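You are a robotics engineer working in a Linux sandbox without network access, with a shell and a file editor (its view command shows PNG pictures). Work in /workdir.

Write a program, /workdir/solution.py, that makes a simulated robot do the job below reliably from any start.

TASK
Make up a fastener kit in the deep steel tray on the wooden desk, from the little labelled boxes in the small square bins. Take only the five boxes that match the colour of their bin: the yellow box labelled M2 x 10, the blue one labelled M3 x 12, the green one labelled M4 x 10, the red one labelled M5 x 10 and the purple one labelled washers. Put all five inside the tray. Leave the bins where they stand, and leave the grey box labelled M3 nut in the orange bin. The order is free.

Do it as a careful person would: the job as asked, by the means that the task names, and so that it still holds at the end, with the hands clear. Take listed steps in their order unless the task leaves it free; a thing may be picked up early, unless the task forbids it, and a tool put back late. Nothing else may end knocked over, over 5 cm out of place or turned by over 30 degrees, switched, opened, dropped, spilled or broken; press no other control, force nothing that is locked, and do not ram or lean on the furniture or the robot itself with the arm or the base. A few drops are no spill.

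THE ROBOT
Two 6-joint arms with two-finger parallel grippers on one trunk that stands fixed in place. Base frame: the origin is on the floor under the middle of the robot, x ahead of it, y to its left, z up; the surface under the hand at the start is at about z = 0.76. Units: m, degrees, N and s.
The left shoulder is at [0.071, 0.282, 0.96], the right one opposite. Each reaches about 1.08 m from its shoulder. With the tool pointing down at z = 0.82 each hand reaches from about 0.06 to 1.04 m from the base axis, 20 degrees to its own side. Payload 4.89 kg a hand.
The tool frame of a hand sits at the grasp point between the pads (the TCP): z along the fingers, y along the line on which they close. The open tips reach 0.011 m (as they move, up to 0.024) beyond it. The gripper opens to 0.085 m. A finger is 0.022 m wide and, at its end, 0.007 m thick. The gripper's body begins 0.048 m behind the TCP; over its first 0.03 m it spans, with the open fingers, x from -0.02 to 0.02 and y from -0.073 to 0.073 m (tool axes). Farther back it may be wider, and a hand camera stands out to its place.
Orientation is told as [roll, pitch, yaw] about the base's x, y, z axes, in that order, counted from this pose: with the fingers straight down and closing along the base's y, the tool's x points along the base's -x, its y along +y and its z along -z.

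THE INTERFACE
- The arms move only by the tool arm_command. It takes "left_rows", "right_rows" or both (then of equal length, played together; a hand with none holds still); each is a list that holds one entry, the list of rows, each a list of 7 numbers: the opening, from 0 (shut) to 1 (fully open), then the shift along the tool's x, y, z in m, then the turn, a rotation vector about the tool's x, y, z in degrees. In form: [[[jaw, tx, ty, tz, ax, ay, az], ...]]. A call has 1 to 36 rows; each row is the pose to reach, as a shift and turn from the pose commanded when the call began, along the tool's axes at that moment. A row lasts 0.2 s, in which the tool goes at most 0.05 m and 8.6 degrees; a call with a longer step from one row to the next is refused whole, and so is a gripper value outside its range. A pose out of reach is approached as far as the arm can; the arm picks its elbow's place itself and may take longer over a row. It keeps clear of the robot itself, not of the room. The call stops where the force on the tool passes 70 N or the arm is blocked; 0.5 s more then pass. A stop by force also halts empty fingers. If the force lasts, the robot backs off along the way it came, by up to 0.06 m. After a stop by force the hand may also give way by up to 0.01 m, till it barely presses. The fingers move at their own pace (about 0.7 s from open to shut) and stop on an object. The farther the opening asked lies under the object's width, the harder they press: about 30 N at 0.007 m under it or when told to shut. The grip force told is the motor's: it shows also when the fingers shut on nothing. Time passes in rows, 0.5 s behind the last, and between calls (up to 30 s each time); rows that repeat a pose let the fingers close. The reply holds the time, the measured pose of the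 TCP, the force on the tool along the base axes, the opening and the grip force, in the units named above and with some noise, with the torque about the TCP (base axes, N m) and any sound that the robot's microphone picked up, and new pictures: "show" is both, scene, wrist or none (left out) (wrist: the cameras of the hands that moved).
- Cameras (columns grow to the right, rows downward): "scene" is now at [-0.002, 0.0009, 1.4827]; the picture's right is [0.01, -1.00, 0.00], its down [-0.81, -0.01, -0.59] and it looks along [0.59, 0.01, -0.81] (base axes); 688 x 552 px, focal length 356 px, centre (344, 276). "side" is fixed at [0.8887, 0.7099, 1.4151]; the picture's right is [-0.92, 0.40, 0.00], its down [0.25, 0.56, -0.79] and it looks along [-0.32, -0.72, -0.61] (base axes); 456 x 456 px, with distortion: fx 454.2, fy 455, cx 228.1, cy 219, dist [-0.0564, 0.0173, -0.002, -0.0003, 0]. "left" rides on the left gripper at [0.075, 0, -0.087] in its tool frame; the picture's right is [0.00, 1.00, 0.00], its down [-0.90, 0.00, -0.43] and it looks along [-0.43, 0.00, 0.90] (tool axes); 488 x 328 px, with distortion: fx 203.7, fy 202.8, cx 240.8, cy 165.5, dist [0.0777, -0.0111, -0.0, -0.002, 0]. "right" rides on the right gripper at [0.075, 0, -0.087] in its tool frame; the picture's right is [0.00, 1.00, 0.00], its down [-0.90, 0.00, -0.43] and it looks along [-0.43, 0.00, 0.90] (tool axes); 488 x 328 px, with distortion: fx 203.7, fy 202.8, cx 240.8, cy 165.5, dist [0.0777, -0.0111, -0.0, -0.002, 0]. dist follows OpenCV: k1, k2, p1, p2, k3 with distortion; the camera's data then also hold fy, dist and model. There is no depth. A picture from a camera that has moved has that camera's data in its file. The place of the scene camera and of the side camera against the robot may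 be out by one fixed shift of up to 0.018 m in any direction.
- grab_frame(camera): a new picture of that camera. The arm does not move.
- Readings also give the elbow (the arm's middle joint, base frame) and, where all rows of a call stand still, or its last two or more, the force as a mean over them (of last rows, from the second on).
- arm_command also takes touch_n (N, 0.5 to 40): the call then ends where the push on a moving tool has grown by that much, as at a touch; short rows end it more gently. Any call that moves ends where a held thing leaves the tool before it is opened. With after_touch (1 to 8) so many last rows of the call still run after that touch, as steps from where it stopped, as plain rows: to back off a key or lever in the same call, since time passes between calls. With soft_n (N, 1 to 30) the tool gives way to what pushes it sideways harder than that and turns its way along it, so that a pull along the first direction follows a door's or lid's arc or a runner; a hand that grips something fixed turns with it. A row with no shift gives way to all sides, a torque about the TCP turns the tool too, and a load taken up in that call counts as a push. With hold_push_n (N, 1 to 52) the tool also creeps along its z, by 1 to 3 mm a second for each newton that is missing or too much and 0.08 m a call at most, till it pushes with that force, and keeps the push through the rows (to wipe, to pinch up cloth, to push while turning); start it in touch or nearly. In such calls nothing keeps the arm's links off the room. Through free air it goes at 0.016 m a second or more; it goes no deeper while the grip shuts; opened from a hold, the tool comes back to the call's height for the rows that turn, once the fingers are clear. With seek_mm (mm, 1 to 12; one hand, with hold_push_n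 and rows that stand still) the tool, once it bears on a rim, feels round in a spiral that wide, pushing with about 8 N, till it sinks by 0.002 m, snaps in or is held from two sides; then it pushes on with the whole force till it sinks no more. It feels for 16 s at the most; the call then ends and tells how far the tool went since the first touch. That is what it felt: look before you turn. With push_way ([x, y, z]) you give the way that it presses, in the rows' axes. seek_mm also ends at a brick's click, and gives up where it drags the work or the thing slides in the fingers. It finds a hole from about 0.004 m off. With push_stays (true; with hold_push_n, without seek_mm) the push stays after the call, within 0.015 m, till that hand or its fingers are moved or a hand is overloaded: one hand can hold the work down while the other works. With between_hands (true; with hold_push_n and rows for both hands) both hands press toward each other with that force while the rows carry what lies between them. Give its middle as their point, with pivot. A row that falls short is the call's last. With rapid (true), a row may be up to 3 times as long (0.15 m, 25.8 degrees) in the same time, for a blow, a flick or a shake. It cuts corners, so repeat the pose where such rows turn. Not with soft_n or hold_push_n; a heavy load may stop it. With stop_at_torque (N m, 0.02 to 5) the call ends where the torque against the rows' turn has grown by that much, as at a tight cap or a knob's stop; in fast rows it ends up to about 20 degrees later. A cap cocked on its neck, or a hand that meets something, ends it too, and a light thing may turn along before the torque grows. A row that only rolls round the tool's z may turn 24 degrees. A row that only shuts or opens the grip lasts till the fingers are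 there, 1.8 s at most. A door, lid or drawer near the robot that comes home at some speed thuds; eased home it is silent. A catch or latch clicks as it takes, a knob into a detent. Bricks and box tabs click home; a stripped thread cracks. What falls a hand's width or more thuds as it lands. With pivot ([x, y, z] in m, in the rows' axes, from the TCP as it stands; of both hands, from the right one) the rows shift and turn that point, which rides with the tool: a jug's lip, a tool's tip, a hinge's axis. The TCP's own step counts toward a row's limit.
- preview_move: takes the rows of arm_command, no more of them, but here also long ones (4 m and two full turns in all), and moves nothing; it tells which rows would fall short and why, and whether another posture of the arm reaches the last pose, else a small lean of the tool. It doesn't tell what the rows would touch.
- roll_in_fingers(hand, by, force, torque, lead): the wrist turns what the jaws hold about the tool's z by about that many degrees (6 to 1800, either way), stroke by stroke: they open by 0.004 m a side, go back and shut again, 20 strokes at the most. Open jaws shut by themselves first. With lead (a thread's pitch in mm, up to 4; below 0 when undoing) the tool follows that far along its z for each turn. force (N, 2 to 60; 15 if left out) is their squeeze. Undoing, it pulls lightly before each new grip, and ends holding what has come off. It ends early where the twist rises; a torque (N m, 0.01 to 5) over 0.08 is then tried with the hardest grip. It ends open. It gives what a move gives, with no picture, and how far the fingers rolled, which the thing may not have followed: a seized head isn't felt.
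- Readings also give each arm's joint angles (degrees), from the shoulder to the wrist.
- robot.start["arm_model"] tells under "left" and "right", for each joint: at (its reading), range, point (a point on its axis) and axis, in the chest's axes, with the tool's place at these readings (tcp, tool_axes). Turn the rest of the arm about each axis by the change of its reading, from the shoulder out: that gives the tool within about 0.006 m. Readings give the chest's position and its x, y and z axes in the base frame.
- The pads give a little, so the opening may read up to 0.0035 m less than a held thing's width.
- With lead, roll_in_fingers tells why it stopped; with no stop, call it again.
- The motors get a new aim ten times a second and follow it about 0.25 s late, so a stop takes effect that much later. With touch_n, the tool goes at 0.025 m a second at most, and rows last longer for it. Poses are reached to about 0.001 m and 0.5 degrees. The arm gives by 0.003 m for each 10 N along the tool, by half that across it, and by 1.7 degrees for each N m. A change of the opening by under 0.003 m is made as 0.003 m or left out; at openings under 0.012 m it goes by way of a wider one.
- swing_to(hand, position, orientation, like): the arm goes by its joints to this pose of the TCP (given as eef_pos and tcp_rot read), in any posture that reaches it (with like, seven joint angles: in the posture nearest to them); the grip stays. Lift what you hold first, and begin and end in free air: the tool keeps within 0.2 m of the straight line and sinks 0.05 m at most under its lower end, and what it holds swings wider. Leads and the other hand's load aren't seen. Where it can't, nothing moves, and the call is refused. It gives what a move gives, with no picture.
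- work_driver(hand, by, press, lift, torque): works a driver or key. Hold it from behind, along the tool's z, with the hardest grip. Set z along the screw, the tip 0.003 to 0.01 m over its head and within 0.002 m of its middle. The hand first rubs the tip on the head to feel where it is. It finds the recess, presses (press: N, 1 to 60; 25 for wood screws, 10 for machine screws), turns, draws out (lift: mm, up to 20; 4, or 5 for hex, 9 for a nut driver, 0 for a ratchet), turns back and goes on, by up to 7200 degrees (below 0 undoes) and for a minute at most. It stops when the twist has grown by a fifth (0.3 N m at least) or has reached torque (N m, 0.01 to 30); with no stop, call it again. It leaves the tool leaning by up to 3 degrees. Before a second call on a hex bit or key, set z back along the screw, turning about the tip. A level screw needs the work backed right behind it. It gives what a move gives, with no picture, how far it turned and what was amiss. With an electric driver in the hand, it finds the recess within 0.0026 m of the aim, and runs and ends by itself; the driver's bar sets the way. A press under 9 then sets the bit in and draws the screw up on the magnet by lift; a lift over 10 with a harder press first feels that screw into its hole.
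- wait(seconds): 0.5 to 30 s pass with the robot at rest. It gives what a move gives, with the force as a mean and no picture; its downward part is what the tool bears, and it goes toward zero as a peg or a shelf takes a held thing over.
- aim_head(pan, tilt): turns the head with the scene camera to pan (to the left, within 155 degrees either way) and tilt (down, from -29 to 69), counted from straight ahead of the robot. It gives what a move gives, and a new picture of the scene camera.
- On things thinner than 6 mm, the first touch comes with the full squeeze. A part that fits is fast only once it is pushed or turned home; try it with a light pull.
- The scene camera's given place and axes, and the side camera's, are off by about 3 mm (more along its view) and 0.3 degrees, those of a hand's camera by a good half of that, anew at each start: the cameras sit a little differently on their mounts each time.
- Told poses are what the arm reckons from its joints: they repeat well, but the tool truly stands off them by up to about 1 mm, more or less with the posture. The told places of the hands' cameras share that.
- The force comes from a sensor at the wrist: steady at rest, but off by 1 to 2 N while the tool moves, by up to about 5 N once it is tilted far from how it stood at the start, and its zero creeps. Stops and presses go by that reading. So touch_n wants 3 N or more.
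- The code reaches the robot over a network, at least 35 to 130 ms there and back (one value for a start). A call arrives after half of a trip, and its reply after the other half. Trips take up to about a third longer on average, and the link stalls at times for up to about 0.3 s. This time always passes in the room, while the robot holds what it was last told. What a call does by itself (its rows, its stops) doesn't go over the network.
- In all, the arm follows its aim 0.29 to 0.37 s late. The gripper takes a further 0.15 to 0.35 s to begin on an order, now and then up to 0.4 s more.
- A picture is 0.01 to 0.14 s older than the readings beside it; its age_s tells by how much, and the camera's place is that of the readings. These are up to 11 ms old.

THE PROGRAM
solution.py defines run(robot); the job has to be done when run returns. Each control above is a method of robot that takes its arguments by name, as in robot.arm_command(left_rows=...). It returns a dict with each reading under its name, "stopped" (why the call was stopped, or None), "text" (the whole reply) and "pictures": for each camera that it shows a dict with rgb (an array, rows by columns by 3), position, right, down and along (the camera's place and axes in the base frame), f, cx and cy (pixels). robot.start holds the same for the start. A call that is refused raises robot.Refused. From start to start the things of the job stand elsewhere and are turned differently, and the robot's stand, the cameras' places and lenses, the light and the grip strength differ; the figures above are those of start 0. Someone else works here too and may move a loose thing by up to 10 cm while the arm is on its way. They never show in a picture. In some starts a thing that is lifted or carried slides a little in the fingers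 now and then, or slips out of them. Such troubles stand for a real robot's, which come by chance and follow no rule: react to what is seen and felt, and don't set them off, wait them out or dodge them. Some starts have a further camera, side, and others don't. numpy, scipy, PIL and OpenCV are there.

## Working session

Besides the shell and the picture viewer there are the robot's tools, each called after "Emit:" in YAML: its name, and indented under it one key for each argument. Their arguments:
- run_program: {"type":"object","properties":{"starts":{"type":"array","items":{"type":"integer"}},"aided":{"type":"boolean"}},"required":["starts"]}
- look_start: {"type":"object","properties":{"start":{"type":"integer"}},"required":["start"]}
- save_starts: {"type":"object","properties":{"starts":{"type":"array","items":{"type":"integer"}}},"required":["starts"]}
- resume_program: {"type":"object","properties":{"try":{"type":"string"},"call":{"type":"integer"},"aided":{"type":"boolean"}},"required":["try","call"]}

Start 0 reads:
time_s: 0.0
left_eef_pos: [0.6316, 0.3309, 1.0884]
left_tcp_rot: [0.0, 0.0, 0.0]
left_wrist_force: [0.0, 0.0, 0.0]
left_wrist_torque: [0.0, 0.0, 0.0]
left_width: 0.0853
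left_gripper_force: 0.1
left_joint angles: [-4.5, 10.0, 0.0, 87.1, 97.1, 90.0, -4.5]
left_elbow: [0.1341, 0.4191, 1.3789]
right_eef_pos: [0.5931, -0.2253, 1.123]
right_tcp_rot: [0.1, 0.1, -0.2]
right_wrist_force: [0.0, 0.0, 0.0]
right_wrist_torque: [0.0, 0.0, 0.0]
right_width: 0.0853
right_gripper_force: 0.1
right_joint angles: [6.4, 8.2, 0.0, 84.1, 92.1, 89.9, 6.5]
right_elbow: [0.119, -0.406, 1.381]
chest position: [-0.0001, -0.0001, 0.96]
chest axes: [[1.0, -0.0002, 0.0], [0.0002, 1.0, 0.0], [0.0, 0.0, 1.0]]
head pan, tilt: [0.6, 53.8]
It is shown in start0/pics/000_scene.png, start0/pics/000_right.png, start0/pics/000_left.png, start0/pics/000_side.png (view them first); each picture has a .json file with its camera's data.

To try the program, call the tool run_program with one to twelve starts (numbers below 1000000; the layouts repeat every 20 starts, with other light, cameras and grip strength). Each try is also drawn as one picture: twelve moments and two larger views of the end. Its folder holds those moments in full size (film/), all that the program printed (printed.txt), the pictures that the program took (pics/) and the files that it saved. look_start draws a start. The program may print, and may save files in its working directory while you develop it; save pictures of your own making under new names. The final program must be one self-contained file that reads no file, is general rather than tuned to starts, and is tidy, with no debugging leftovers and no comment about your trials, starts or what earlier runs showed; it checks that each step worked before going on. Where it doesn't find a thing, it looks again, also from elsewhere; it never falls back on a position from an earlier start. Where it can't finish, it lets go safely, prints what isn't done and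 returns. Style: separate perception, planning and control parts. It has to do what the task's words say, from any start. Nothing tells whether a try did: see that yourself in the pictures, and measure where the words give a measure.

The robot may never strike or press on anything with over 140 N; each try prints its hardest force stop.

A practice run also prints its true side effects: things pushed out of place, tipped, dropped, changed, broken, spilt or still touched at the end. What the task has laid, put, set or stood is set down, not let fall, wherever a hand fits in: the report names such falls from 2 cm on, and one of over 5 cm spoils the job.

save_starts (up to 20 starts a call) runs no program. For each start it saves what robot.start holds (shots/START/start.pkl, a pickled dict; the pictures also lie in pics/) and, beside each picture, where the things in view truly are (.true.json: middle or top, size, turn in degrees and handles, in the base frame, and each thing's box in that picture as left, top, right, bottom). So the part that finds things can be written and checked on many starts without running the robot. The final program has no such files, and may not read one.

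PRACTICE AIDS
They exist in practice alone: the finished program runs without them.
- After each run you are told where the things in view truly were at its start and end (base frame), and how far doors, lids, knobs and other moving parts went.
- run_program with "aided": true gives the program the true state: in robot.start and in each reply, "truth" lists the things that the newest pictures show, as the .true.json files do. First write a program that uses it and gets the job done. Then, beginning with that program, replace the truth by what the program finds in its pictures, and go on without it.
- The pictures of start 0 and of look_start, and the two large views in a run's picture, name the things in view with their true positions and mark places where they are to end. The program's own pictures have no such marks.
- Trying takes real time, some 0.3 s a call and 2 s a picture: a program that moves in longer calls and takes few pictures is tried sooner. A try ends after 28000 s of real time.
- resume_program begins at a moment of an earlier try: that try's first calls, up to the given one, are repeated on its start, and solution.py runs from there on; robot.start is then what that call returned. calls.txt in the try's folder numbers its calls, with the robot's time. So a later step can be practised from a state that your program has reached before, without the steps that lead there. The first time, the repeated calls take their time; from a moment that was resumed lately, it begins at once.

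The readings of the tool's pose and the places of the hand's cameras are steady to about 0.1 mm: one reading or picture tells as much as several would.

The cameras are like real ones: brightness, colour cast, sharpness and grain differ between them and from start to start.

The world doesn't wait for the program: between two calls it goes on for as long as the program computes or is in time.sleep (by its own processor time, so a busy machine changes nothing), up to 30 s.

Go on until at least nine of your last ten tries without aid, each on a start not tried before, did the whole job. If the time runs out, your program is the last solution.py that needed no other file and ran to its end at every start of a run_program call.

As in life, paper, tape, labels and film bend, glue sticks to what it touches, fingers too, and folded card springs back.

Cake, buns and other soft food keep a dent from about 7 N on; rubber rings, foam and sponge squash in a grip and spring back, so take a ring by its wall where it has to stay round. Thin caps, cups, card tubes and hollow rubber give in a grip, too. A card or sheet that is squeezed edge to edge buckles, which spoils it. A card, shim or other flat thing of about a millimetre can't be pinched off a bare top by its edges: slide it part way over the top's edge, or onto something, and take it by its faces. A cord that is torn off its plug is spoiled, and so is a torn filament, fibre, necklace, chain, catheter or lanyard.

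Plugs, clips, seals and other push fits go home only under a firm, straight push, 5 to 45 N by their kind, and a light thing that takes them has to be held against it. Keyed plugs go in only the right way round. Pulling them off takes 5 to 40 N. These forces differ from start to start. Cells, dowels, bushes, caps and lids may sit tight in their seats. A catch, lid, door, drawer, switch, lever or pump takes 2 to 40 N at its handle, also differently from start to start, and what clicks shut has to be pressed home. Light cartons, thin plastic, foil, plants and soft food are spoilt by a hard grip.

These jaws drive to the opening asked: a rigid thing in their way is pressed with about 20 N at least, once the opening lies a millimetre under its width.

```bash
cd /workdir; ls -laR . | head -50; cat start0/pics/*.json; python3 -c "import cv2, scipy, numpy; print(cv2.__version__, scipy.__version__, numpy.__version__)"; nproc; free -g
```

```text
.:
total 16
drwxr-xr-x  4 agent agent 4096 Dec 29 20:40 .
drwxr-xr-x 22 root  root  4096 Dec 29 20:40 ..
drwxr-xr-x  2 agent agent 4096 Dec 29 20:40 pics
drwxr-xr-x  3 agent agent 4096 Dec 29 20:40 start0

./pics:
total 8
drwxr-xr-x 2 agent agent 4096 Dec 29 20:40 .
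drwxr-xr-x 4 agent agent 4096 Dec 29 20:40 ..

./start0:
total 12
drwxr-xr-x 3 agent agent 4096 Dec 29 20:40 .
drwxr-xr-x 4 agent agent 4096 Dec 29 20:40 ..
drwxr-xr-x 2 agent agent 4096 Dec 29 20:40 pics

./start0/pics:
total 1452
drwxr-xr-x 2 agent agent   4096 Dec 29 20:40 .
drwxr-xr-x 3 agent agent   4096 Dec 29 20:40 ..
-rw-r--r-- 1 agent agent    270 Jan  1  1970 000_left.json
-rw-r--r-- 1 agent agent 253360 Jan  1  1970 000_left.png
-rw-r--r-- 1 agent agent    271 Jan  1  1970 000_right.json
-rw-r--r-- 1 agent agent 245144 Jan  1  1970 000_right.png
-rw-r--r-- 1 agent agent    196 Jan  1  1970 000_scene.json
-rw-r--r-- 1 agent agent 571926 Jan  1  1970 000_scene.png
-rw-r--r-- 1 agent agent    276 Jan  1  1970 000_side.json
-rw-r--r-- 1 agent agent 385222 Jan  1  1970 000_side.png
{"position": [0.5567, 0.3306, 1.1775], "right": [-0.001, 1.0, -0.0008], "down": [0.902, 0.0012, 0.4319], "along": [0.4319, -0.0003, -0.902], "f": 203.7, "cx": 240.8, "cy": 165.5, "fy": 202.8, "dist": [0.0777, -0.0111, -0.0, -0.002, 0], "model": "radial", "age_s": 0.034}{"position": [0.5179, -0.225, 1.2098], "right": [0.0025, 1.0, 0.0001], "down": [0.9031, -0.0023, 0.4293], "along": [0.4293, -0.001, -0.9031], "f": 203.7, "cx": 240.8, "cy": 165.5, "fy": 202.8, "dist": [0.0777, -0.0111, -0.0, -0.002, 0], "model": "radial", "age_s": 0.039}{"position": [-0.002, 0.0009, 1.4827], "right": [0.0104, -0.9999, 0.0], "down": [-0.8066, -0.0084, -0.591], "along": [0.591, 0.0062, -0.8067], "f": 356.1, "cx": 344.0, "cy": 276.0, "age_s": 0.049}{"position": [0.8887, 0.7099, 1.4151], "right": [-0.9166, 0.3999, 0.0], "down": [0.2457, 0.5631, -0.789], "along": [-0.3155, -0.7232, -0.6144], "f": 454.2, "cx": 228.1, "cy": 219.0, "fy": 455.0, "dist": [-0.0564, 0.0173, -0.002, -0.0003, 0], "model": "radial", "age_s":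 0.095}4.12.0 1.16.1 2.3.5
2
               total        used        free      shared  buff/cache   available
Mem:               3           0           3           0           0           3
Swap:              0           0           0
```

View /workdir/start0/pics/000_scene.png

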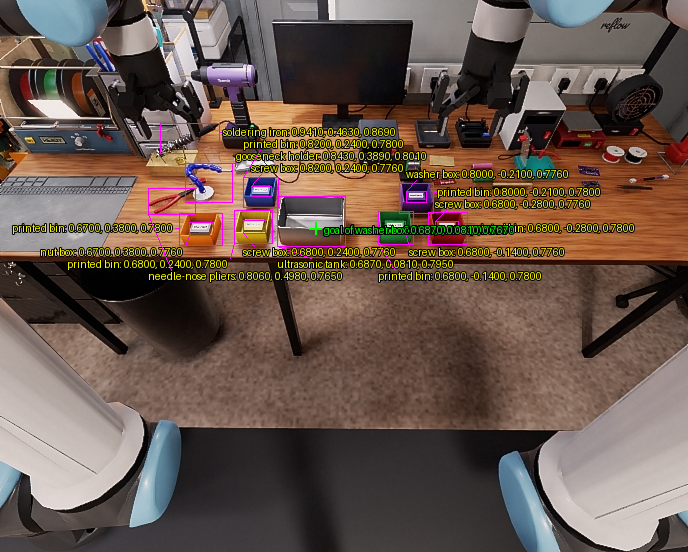

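View /workdir/start0/pics/000_right.png

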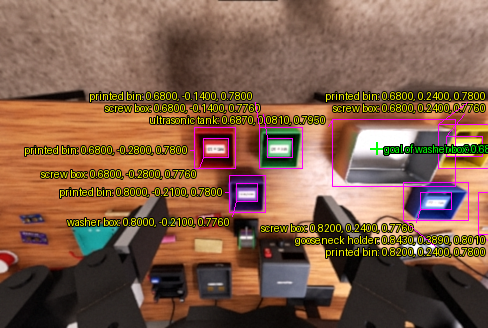

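View /workdir/start0/pics/000_left.png

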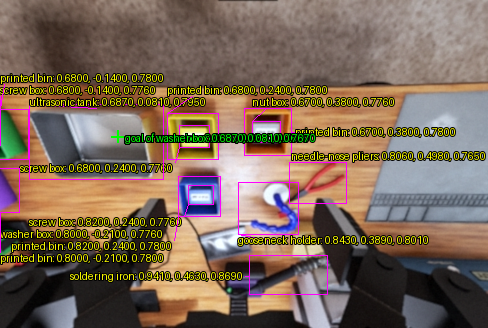

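View /workdir/start0/pics/000_side.png

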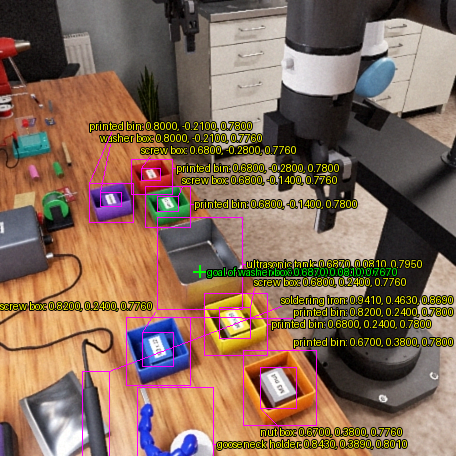

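Emit:
save_starts:
  starts: [0,1,2,3,4,5,6,7,8,9,10,11,12,13,14,15,16,17,18,19]

```text
shots/0: start.pkl, pics/000_scene.true.json, pics/000_right.true.json, pics/000_left.true.json, pics/000_side.true.json
shots/1: start.pkl, pics/000_scene.true.json, pics/000_right.true.json, pics/000_left.true.json, pics/000_side.true.json
shots/2: start.pkl, pics/000_scene.true.json, pics/000_right.true.json, pics/000_left.true.json, pics/000_side.true.json
shots/3: start.pkl, pics/000_scene.true.json, pics/000_right.true.json, pics/000_left.true.json, pics/000_side.true.json
shots/4: start.pkl, pics/000_scene.true.json, pics/000_right.true.json, pics/000_left.true.json, pics/000_side.true.json
shots/5: start.pkl, pics/000_scene.true.json, pics/000_right.true.json, pics/000_left.true.json, pics/000_side.true.json
shots/6: start.pkl, pics/000_scene.true.json, pics/000_right.true.json, pics/000_left.true.json, pics/000_side.true.json
shots/7: start.pkl, pics/000_scene.true.json, pics/000_right.true.json, pics/000_left.true.json, pics/000_side.true.json
shots/8: start.pkl, pics/000_scene.true.json, pics/000_right.true.json, pics/000_left.true.json, pics/000_side.true.json
shots/9: start.pkl, pics/000_scene.true.json, pics/000_right.true.json, pics/000_left.true.json, pics/000_side.true.json
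shots/10: start.pkl, pics/000_scene.true.json, pics/000_right.true.json, pics/000_left.true.json, pics/000_side.true.json
shots/11: start.pkl, pics/000_scene.true.json, pics/000_right.true.json, pics/000_left.true.json, pics/000_side.true.json
shots/12: start.pkl, pics/000_scene.true.json, pics/000_right.true.json, pics/000_left.true.json, pics/000_side.true.json
shots/13: start.pkl, pics/000_scene.true.json, pics/000_right.true.json, pics/000_left.true.json, pics/000_side.true.json
shots/14: start.pkl, pics/000_scene.true.json, pics/000_right.true.json, pics/000_left.true.json, pics/000_side.true.json
shots/15: start.pkl, pics/000_scene.true.json, pics/000_right.true.json, pics/000_left.true.json, pics/000_side.true.json
shots/16: start.pkl, pics/000_scene.true.json, pics/000_right.true.json, pics/000_left.true.json, pics/000_side.true.json
shots/17: start.pkl, pics/000_scene.true.json, pics/000_right.true.json, pics/000_left.true.json, pics/000_side.true.json
shots/18: start.pkl, pics/000_scene.true.json, pics/000_right.true.json, pics/000_left.true.json, pics/000_side.true.json
shots/19: start.pkl, pics/000_scene.true.json, pics/000_right.true.json, pics/000_left.true.json, pics/000_side.true.json
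```

```bash
cd /workdir; ls shots/0 shots/0/pics; cat shots/0/pics/000_scene.true.json; echo; python3 -c "
import pickle
s=pickle.load(open('shots/0/start.pkl','rb'))
for k,v in s.items():
    if k=='pictures':
        for c,p in v.items(): print(c,{a:(b if a!='rgb' else b.shape) for a,b in p.items()})
    else: print(k,repr(v))
"
```

```text
shots/0:
pics
start.pkl

shots/0/pics:
000_left.json
000_left.png
000_left.true.json
000_right.json
000_right.png
000_right.true.json
000_scene.json
000_scene.png
000_scene.true.json
000_side.json
000_side.png
000_side.true.json
{"time_s": 0.0, "things": [{"name": "screw box", "centre": [0.68, 0.24, 0.776], "size": [0.052, 0.038, 0.024], "yaw": -90.0, "tilt": 0, "foot_top_z": [0.764, 0.788], "box": [243, 220, 265, 233]}, {"name": "ultrasonic tank", "centre": [0.687, 0.081, 0.795], "size": [0.17, 0.12, 0.07], "yaw": 89.0, "tilt": 0, "foot_top_z": [0.76, 0.83], "box": [277, 196, 345, 246]}, {"name": "screw box", "centre": [0.82, 0.24, 0.776], "size": [0.052, 0.038, 0.024], "yaw": -90.0, "tilt": 0, "foot_top_z": [0.764, 0.788], "box": [251, 186, 271, 196]}, {"name": "screw box", "centre": [0.68, -0.14, 0.776], "size": [0.052, 0.038, 0.024], "yaw": -90.0, "tilt": 0, "foot_top_z": [0.764, 0.788], "box": [385, 221, 405, 233]}, {"name": "screw box", "centre": [0.68, -0.28, 0.776], "size": [0.052, 0.038, 0.024], "yaw": -90.0, "tilt": 0, "foot_top_z": [0.764, 0.788], "box": [435, 221, 458, 234]}, {"name": "washer box", "centre": [0.8, -0.21, 0.776], "size": [0.052, 0.038, 0.024], "yaw": -90.0, "tilt": 0, "foot_top_z": [0.764, 0.788], "box": [406, 191, 426, 202]}, {"name": "nut box", "centre": [0.67, 0.38, 0.776], "size": [0.052, 0.038, 0.024], "yaw": -90.0, "tilt": 0, "foot_top_z": [0.764, 0.788], "box": [189, 222, 213, 235]}, {"name": "printed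 bin", "centre": [0.67, 0.38, 0.78], "size": [0.084, 0.084, 0.04], "yaw": -90.0, "tilt": 0, "foot_top_z": [0.76, 0.8], "box": [179, 213, 222, 245]}, {"name": "printed bin", "centre": [0.68, 0.24, 0.78], "size": [0.084, 0.084, 0.04], "yaw": -90.0, "tilt": 0, "foot_top_z": [0.76, 0.8], "box": [234, 210, 272, 243]}, {"name": "printed bin", "centre": [0.68, -0.28, 0.78], "size": [0.084, 0.084, 0.04], "yaw": -90.0, "tilt": 0, "foot_top_z": [0.76, 0.8], "box": [428, 212, 467, 244]}, {"name": "printed bin", "centre": [0.68, -0.14, 0.78], "size": [0.084, 0.084, 0.04], "yaw": -90.0, "tilt": 0, "foot_top_z": [0.76, 0.8], "box": [378, 211, 413, 244]}, {"name": "gooseneck holder", "centre": [0.843, 0.389, 0.801], "size": [0.129, 0.096, 0.082], "yaw": -90.0, "tilt": 0, "foot_top_z": [0.76, 0.842], "box": [185, 163, 232, 202]}, {"name": "printed bin", "centre": [0.82, 0.24, 0.78], "size": [0.084, 0.084, 0.04], "yaw": -90.0, "tilt": 0, "foot_top_z": [0.76, 0.8], "box": [243, 177, 278, 207]}, {"name": "soldering iron", "centre": [0.941, 0.463, 0.869], "size": [0.019, 0.019, 0.225], "yaw": -6.0, "tilt": 63, "foot_top_z": [0.809, 0.929], "handles": [[0.933, 0.399, 0.902]], "box": [160, 123, 219, 153]}, {"name": "needle-nose pliers", "centre": [0.806, 0.498, 0.765], "size": [0.05, 0.13, 0.01], "yaw": -140.0, "tilt": 0, "foot_top_z": [0.76, 0.77], "box": [148, 188, 195, 214]}, {"name": "printed bin", "centre": [0.8, -0.21, 0.78], "size": [0.084, 0.084, 0.04], "yaw": -90.0, "tilt": 0, "foot_top_z": [0.76, 0.8], "box": [399, 183, 433, 213]}]}
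stopped None
text 'time_s: 0.0\nleft_eef_pos: [0.6316, 0.3309, 1.0884]\nleft_tcp_rot: [0.0, 0.0, 0.0]\nleft_wrist_force: [0.0, 0.0, 0.0]\nleft_wrist_torque: [0.0, 0.0, 0.0]\nleft_width: 0.0853\nleft_gripper_force: 0.1\nleft_joint angles: [-4.5, 10.0, 0.0, 87.1, 97.1, 90.0, -4.5]\nleft_elbow: [0.1341, 0.4191, 1.3789]\nright_eef_pos: [0.5931, -0.2253, 1.123]\nright_tcp_rot: [0.1, 0.1, -0.2]\nright_wrist_force: [0.0, 0.0, 0.0]\nright_wrist_torque: [0.0, 0.0, 0.0]\nright_width: 0.0853\nright_gripper_force: 0.1\nright_joint angles: [6.4, 8.2, 0.0, 84.1, 92.1, 89.9, 6.5]\nright_elbow: [0.119, -0.406, 1.381]\nchest position: [-0.0001, -0.0001, 0.96]\nchest axes: [[1.0, -0.0002, 0.0], [0.0002, 1.0, 0.0], [0.0, 0.0, 1.0]]\nhead pan, tilt: [0.6, 53.8]'
time_s 0.0
left_eef_pos [0.6316, 0.3309, 1.0884]
left_tcp_rot [0.0, 0.0, 0.0]
left_wrist_force [0.0, 0.0, 0.0]
left_wrist_torque [0.0, 0.0, 0.0]
left_width 0.0853
left_gripper_force 0.1
left_joint angles [-4.5, 10.0, 0.0, 87.1, 97.1, 90.0, -4.5]
left_elbow [0.1341, 0.4191, 1.3789]
right_eef_pos [0.5931, -0.2253, 1.123]
right_tcp_rot [0.1, 0.1, -0.2]
right_wrist_force [0.0, 0.0, 0.0]
right_wrist_torque [0.0, 0.0, 0.0]
right_width 0.0853
right_gripper_force 0.1
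right_joint angles [6.4, 8.2, 0.0, 84.1, 92.1, 89.9, 6.5]
right_elbow [0.119, -0.406, 1.381]
chest position [-0.0001, -0.0001, 0.96]
chest axes [[1.0, -0.0002, 0.0], [0.0002, 1.0, 0.0], [0.0, 0.0, 1.0]]
head pan, tilt [0.6, 53.8]
scene {'position': array([-2.0000e-03,  9.0000e-04,  1.4827e+00]), 'right': array([ 0.0104, -0.9999,  0.    ]), 'down': array([-0.8066, -0.0084, -0.591 ]), 'along': array([ 0.591 ,  0.0062, -0.8067]), 'f': 356.1, 'cx': 344.0, 'cy': 276.0, 'age_s': 0.049, 'rgb': (552, 688, 3)}
right {'position': array([ 0.5179, -0.225 ,  1.2098]), 'right': array([2.5e-03, 1.0e+00, 1.0e-04]), 'down': array([ 0.9031, -0.0023,  0.4293]), 'along': array([ 0.4293, -0.001 , -0.9031]), 'f': 203.7, 'cx': 240.8, 'cy': 165.5, 'fy': 202.8, 'dist': array([ 0.0777, -0.0111, -0.    , -0.002 ,  0.    ]), 'model': 'radial', 'age_s': 0.039, 'rgb': (328, 488, 3)}
left {'position': array([0.5567, 0.3306, 1.1775]), 'right': array([-1.e-03,  1.e+00, -8.e-04]), 'down': array([0.902 , 0.0012, 0.4319]), 'along': array([ 4.319e-01, -3.000e-04, -9.020e-01]), 'f': 203.7, 'cx': 240.8, 'cy': 165.5, 'fy': 202.8, 'dist': array([ 0.0777, -0.0111, -0.    , -0.002 ,  0.    ]), 'model': 'radial', 'age_s': 0.034, 'rgb': (328, 488, 3)}
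side {'position': array([0.8887, 0.7099, 1.4151]), 'right': array([-0.9166,  0.3999,  0.    ]), 'down': array([ 0.2457,  0.5631, -0.789 ]), 'along': array([-0.3155, -0.7232, -0.6144]), 'f': 454.2, 'cx': 228.1, 'cy': 219.0, 'fy': 455.0, 'dist': array([-0.0564,  0.0173, -0.002 , -0.0003,  0.    ]), 'model': 'radial', 'age_s': 0.095, 'rgb': (456, 456, 3)}
arm_model {'left': {'at': [-4.52, 9.96, 0.0, 87.09, 97.1, 90.0, -4.5], 'range': [[-170.0, 170.0], [-95.0, 112.0], [0.0, 0.0], [2.0, 164.0], [-66.0, 273.0], [-170.0, 170.0], [-175.0, 175.0]], 'point': [[0.06, 0.42, 0.0], [0.0709, 0.2824, 0.0], [0.0709, 0.2824, 0.0], [0.1338, 0.4188, 0.4186], [0.5217, 0.4495, 0.3704], [0.5317, 0.3229, 0.3704], [0.6314, 0.3308, 0.2705]], 'axis': [[0.0, 0.0, -1.0], [-0.0789, 0.9969, 0.0], [0.0, 0.0, 0.0], [-0.0789, 0.9969, 0.0], [0.0789, -0.9969, 0.0], [0.9969, 0.0789, 0.0007], [-0.0007, -0.0001, 1.0]], 'slides': [False, False, False, False, False, False, False], 'tcp': [0.6316, 0.3308, 0.1285], 'tool_axes': [[-1.0, -0.0004, -0.0007], [-0.0004, 1.0, 0.0001], [0.0007, 0.0001, -1.0]]}, 'right': {'at': [6.38, 8.16, 0.0, 84.09, 92.14, 89.94, 6.54], 'range': [[-170.0, 170.0], [-95.0, 112.0], [0.0, 0.0], [2.0, 164.0], [-66.0, 273.0], [-170.0, 170.0], [-175.0, 175.0]], 'point': [[0.06, -0.42, 0.0], [0.0447, -0.2829, 0.0], [0.0447, -0.2829, 0.0], [0.1192, -0.4063, 0.4207], [0.5085, -0.3628, 0.4053], [0.4944, -0.2366, 0.4053], [0.5935, -0.2254, 0.3051]], 'axis': [[0.0, 0.0, 1.0], [-0.1111, 0.9938, 0.0], [0.0, 0.0, 0.0], [-0.1111, 0.9938, 0.0], [0.1111, -0.9938, 0.0], [-0.9938, -0.1111, 0.0019], [-0.002, 0.0009, -1.0]], 'slides': [False, False, False, False, False, False, False], 'tcp': [0.5933, -0.2253, 0.1631], 'tool_axes': [[-1.0, 0.0028, 0.002], [0.0028, 1.0, 0.0009], [-0.002, 0.0009, -1.0]]}}
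```

```bash
cd /workdir; python3 -c "
import pickle,json,glob
for i in range(20):
    s=pickle.load(open(f'shots/{i}/start.pkl','rb'))
    print('==',i,list(s['pictures']), s['left_eef_pos'],s['left_tcp_rot'],s['right_eef_pos'],s['right_tcp_rot'],s['head pan, tilt'], s['chest position'], s['pictures']['scene']['position'], s['pictures']['scene']['f'],s['pictures']['left']['f'],s['pictures']['left']['rgb'].shape,s['pictures']['scene']['rgb'].shape)
    seen={}
    for f in glob.glob(f'shots/{i}/pics/*.true.json'):
        for t in json.load(open(f))['things']:
            seen[(t['name'],tuple(t['centre']))]=t
    for k in sorted(seen):
        t=seen[k]; print('   ',t['name'],t['centre'],t['size'],t['yaw'],t['tilt'],t['foot_top_z'])
"
```

```text
== 0 ['scene', 'right', 'left', 'side'] [0.6316, 0.3309, 1.0884] [0.0, 0.0, 0.0] [0.5931, -0.2253, 1.123] [0.1, 0.1, -0.2] [0.6, 53.8] [-0.0001, -0.0001, 0.96] [-2.0000e-03  9.0000e-04  1.4827e+00] 356.1 203.7 (328, 488, 3) (552, 688, 3)
    gooseneck holder [0.843, 0.389, 0.801] [0.129, 0.096, 0.082] -90.0 0 [0.76, 0.842]
    needle-nose pliers [0.806, 0.498, 0.765] [0.05, 0.13, 0.01] -140.0 0 [0.76, 0.77]
    nut box [0.67, 0.38, 0.776] [0.052, 0.038, 0.024] -90.0 0 [0.764, 0.788]
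    printed bin [0.67, 0.38, 0.78] [0.084, 0.084, 0.04] -90.0 0 [0.76, 0.8]
    printed bin [0.68, -0.28, 0.78] [0.084, 0.084, 0.04] -90.0 0 [0.76, 0.8]
    printed bin [0.68, -0.14, 0.78] [0.084, 0.084, 0.04] -90.0 0 [0.76, 0.8]
    printed bin [0.68, 0.24, 0.78] [0.084, 0.084, 0.04] -90.0 0 [0.76, 0.8]
    printed bin [0.8, -0.21, 0.78] [0.084, 0.084, 0.04] -90.0 0 [0.76, 0.8]
    printed bin [0.82, 0.24, 0.78] [0.084, 0.084, 0.04] -90.0 0 [0.76, 0.8]
    screw box [0.68, -0.28, 0.776] [0.052, 0.038, 0.024] -90.0 0 [0.764, 0.788]
    screw box [0.68, -0.14, 0.776] [0.052, 0.038, 0.024] -90.0 0 [0.764, 0.788]
    screw box [0.68, 0.24, 0.776] [0.052, 0.038, 0.024] -90.0 0 [0.764, 0.788]
    screw box [0.82, 0.24, 0.776] [0.052, 0.038, 0.024] -90.0 0 [0.764, 0.788]
    soldering iron [0.941, 0.463, 0.869] [0.019, 0.019, 0.225] -6.0 63 [0.809, 0.929]
    ultrasonic tank [0.687, 0.081, 0.795] [0.17, 0.12, 0.07] 89.0 0 [0.76, 0.83]
    washer box [0.8, -0.21, 0.776] [0.052, 0.038, 0.024] -90.0 0 [0.764, 0.788]
== 1 ['scene', 'right', 'left', 'side'] [0.5263, 0.1945, 1.045] [0.0, 0.1, 0.1] [0.6292, -0.2671, 1.0647] [0.0, 0.0, 0.0] [12.0, 38.5] [-0.0, -0.0001, 0.9602] [0.0118 0.0208 1.5073] 357.0 203.7 (328, 488, 3) (552, 688, 3)
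    driver board [0.905, -0.26, 0.764] [0.07, 0.05, 0.008] -82.0 0 [0.76, 0.768]
    lithium cell [0.898, -0.381, 0.769] [0.065, 0.019, 0.018] -85.0 75 [0.757, 0.78]
    nut box [0.67, 0.43, 0.776] [0.052, 0.038, 0.024] -90.0 0 [0.764, 0.788]
    printed bin [0.67, 0.43, 0.78] [0.084, 0.084, 0.04] -90.0 0 [0.76, 0.8]
    printed bin [0.68, -0.23, 0.78] [0.084, 0.084, 0.04] -90.0 0 [0.76, 0.8]
    printed bin [0.68, -0.09, 0.78] [0.084, 0.084, 0.04] -90.0 0 [0.76, 0.8]
    printed bin [0.68, 0.29, 0.78] [0.084, 0.084, 0.04] -90.0 0 [0.76, 0.8]
    printed bin [0.8, -0.16, 0.78] [0.084, 0.084, 0.04] -90.0 0 [0.76, 0.8]
    printed bin [0.82, 0.29, 0.78] [0.084, 0.084, 0.04] -90.0 0 [0.76, 0.8]
    screw box [0.68, -0.23, 0.776] [0.052, 0.038, 0.024] -90.0 0 [0.764, 0.788]
    screw box [0.68, -0.09, 0.776] [0.052, 0.038, 0.024] -90.0 0 [0.764, 0.788]
    screw box [0.68, 0.29, 0.776] [0.052, 0.038, 0.024] -90.0 0 [0.764, 0.788]
    screw box [0.82, 0.29, 0.776] [0.052, 0.038, 0.024] -90.0 0 [0.764, 0.788]
    solder reel [0.912, -0.16, 0.796] [0.07, 0.085, 0.072] -90.0 0 [0.76, 0.832]
    ultrasonic tank [0.778, 0.076, 0.795] [0.17, 0.12, 0.07] -79.0 0 [0.76, 0.83]
    washer box [0.8, -0.16, 0.776] [0.052, 0.038, 0.024] -90.0 0 [0.764, 0.788]
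== 2 ['scene', 'right', 'left', 'side'] [0.5263, 0.1927, 1.0553] [0.0, 0.0, -0.1] [0.5681, -0.237, 1.0737] [0.1, 0.1, 0.0] [9.9, 54.5] [0.0, -0.0001, 0.9601] [-0.0041  0.0143  1.4816] 278.8 203.7 (328, 488, 3) (552, 688, 3)
    nut box [0.67, 0.43, 0.776] [0.052, 0.038, 0.024] -90.0 0 [0.764, 0.788]
    printed bin [0.67, 0.43, 0.78] [0.084, 0.084, 0.04] -90.0 0 [0.76, 0.8]
    printed bin [0.68, -0.23, 0.78] [0.084, 0.084, 0.04] -90.0 0 [0.76, 0.8]
    printed bin [0.68, -0.09, 0.78] [0.084, 0.084, 0.04] -90.0 0 [0.76, 0.8]
    printed bin [0.68, 0.29, 0.78] [0.084, 0.084, 0.04] -90.0 0 [0.76, 0.8]
    printed bin [0.8, -0.16, 0.78] [0.084, 0.084, 0.04] -90.0 0 [0.76, 0.8]
    printed bin [0.82, 0.29, 0.78] [0.084, 0.084, 0.04] -90.0 0 [0.76, 0.8]
    screw box [0.68, -0.23, 0.776] [0.052, 0.038, 0.024] -90.0 0 [0.764, 0.788]
    screw box [0.68, -0.09, 0.776] [0.052, 0.038, 0.024] -90.0 0 [0.764, 0.788]
    screw box [0.68, 0.29, 0.776] [0.052, 0.038, 0.024] -90.0 0 [0.764, 0.788]
    screw box [0.82, 0.29, 0.776] [0.052, 0.038, 0.024] -90.0 0 [0.764, 0.788]
    ultrasonic tank [0.719, 0.078, 0.795] [0.17, 0.12, 0.07] 177.0 0 [0.76, 0.83]
    washer box [0.8, -0.16, 0.776] [0.052, 0.038, 0.024] -90.0 0 [0.764, 0.788]
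== 3 ['scene', 'right', 'left', 'side'] [0.5129, 0.2272, 1.151] [0.0, -0.1, 0.0] [0.646, -0.3059, 1.1028] [0.0, 0.0, 0.1] [11.1, 49.7] [0.0, 0.0002, 0.9599] [1.3000e-03 1.7100e-02 1.4888e+00] 314.4 203.7 (328, 488, 3) (552, 688, 3)
    nut box [0.72, 0.38, 0.776] [0.052, 0.038, 0.024] -90.0 0 [0.764, 0.788]
    printed bin [0.73, -0.28, 0.78] [0.084, 0.084, 0.04] -90.0 0 [0.76, 0.8]
    printed bin [0.73, -0.14, 0.78] [0.084, 0.084, 0.04] -90.0 0 [0.76, 0.8]
    printed bin [0.73, 0.24, 0.78] [0.084, 0.084, 0.04] -90.0 0 [0.76, 0.8]
    printed bin [0.85, -0.21, 0.78] [0.084, 0.084, 0.04] -90.0 0 [0.76, 0.8]
    screw box [0.73, -0.28, 0.776] [0.052, 0.038, 0.024] -90.0 0 [0.764, 0.788]
    screw box [0.73, -0.14, 0.776] [0.052, 0.038, 0.024] -90.0 0 [0.764, 0.788]
    screw box [0.73, 0.24, 0.776] [0.052, 0.038, 0.024] -90.0 0 [0.764, 0.788]
    screw box [0.87, 0.24, 0.776] [0.052, 0.038, 0.024] -90.0 0 [0.764, 0.788]
    ultrasonic tank [0.726, 0.087, 0.795] [0.17, 0.12, 0.07] 16.0 0 [0.76, 0.83]
    washer box [0.85, -0.21, 0.776] [0.052, 0.038, 0.024] -90.0 0 [0.764, 0.788]
== 4 ['scene', 'right', 'left', 'side'] [0.5073, 0.3109, 1.1318] [0.0, -0.1, 0.0] [0.5635, -0.2175, 1.1391] [0.0, 0.0, 0.0] [5.4, 43.4] [-0.0, 0.0001, 0.9602] [0.0093 0.009  1.499 ] 272.6 203.7 (328, 488, 3) (552, 688, 3)
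    nut box [0.72, 0.43, 0.776] [0.052, 0.038, 0.024] -90.0 0 [0.764, 0.788]
    printed bin [0.72, 0.43, 0.78] [0.084, 0.084, 0.04] -90.0 0 [0.76, 0.8]
    printed bin [0.73, -0.23, 0.78] [0.084, 0.084, 0.04] -90.0 0 [0.76, 0.8]
    printed bin [0.73, -0.09, 0.78] [0.084, 0.084, 0.04] -90.0 0 [0.76, 0.8]
    printed bin [0.73, 0.29, 0.78] [0.084, 0.084, 0.04] -90.0 0 [0.76, 0.8]
    screw box [0.73, -0.23, 0.776] [0.052, 0.038, 0.024] -90.0 0 [0.764, 0.788]
    screw box [0.73, -0.09, 0.776] [0.052, 0.038, 0.024] -90.0 0 [0.764, 0.788]
    screw box [0.73, 0.29, 0.776] [0.052, 0.038, 0.024] -90.0 0 [0.764, 0.788]
    screw box [0.87, 0.29, 0.776] [0.052, 0.038, 0.024] -90.0 0 [0.764, 0.788]
    ultrasonic tank [0.738, 0.147, 0.795] [0.17, 0.12, 0.07] 175.0 0 [0.76, 0.83]
    washer box [0.85, -0.16, 0.776] [0.052, 0.038, 0.024] -90.0 0 [0.764, 0.788]
== 5 ['scene', 'right', 'left', 'side'] [0.5774, 0.272, 1.1498] [0.0, 0.0, 0.0] [0.6878, -0.3327, 1.0502] [0.0, 0.0, 0.0] [-2.8, 38.3] [-0.0, -0.0, 0.9599] [ 0.0141 -0.005   1.5076] 334.7 203.7 (328, 488, 3) (552, 688, 3)
    driver board [0.905, -0.31, 0.764] [0.07, 0.05, 0.008] -82.0 0 [0.76, 0.768]
    flux brush [0.865, -0.51, 0.769] [0.12, 0.011, 0.019] -90.0 0 [0.76, 0.779]
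    lithium cell [0.898, -0.431, 0.769] [0.065, 0.019, 0.018] -85.0 75 [0.757, 0.78]
    nut box [0.67, 0.38, 0.776] [0.052, 0.038, 0.024] -90.0 0 [0.764, 0.788]
    printed bin [0.68, -0.28, 0.78] [0.084, 0.084, 0.04] -90.0 0 [0.76, 0.8]
    printed bin [0.68, -0.14, 0.78] [0.084, 0.084, 0.04] -90.0 0 [0.76, 0.8]
    printed bin [0.68, 0.24, 0.78] [0.084, 0.084, 0.04] -90.0 0 [0.76, 0.8]
    printed bin [0.8, -0.21, 0.78] [0.084, 0.084, 0.04] -90.0 0 [0.76, 0.8]
    screw box [0.68, -0.28, 0.776] [0.052, 0.038, 0.024] -90.0 0 [0.764, 0.788]
    screw box [0.68, -0.14, 0.776] [0.052, 0.038, 0.024] -90.0 0 [0.764, 0.788]
    screw box [0.68, 0.24, 0.776] [0.052, 0.038, 0.024] -90.0 0 [0.764, 0.788]
    screw box [0.82, 0.24, 0.776] [0.052, 0.038, 0.024] -90.0 0 [0.764, 0.788]
    solder reel [0.912, -0.21, 0.796] [0.07, 0.085, 0.072] -90.0 0 [0.76, 0.832]Traceback (most recent call last):
  File "<string>", line 11, in <module>
    t=seen[k]; print('   ',t['name'],t['centre'],t['size'],t['yaw'],t['tilt'],t['foot_top_z'])
                                                 ~^^^^^^^^
KeyError: 'size'
```

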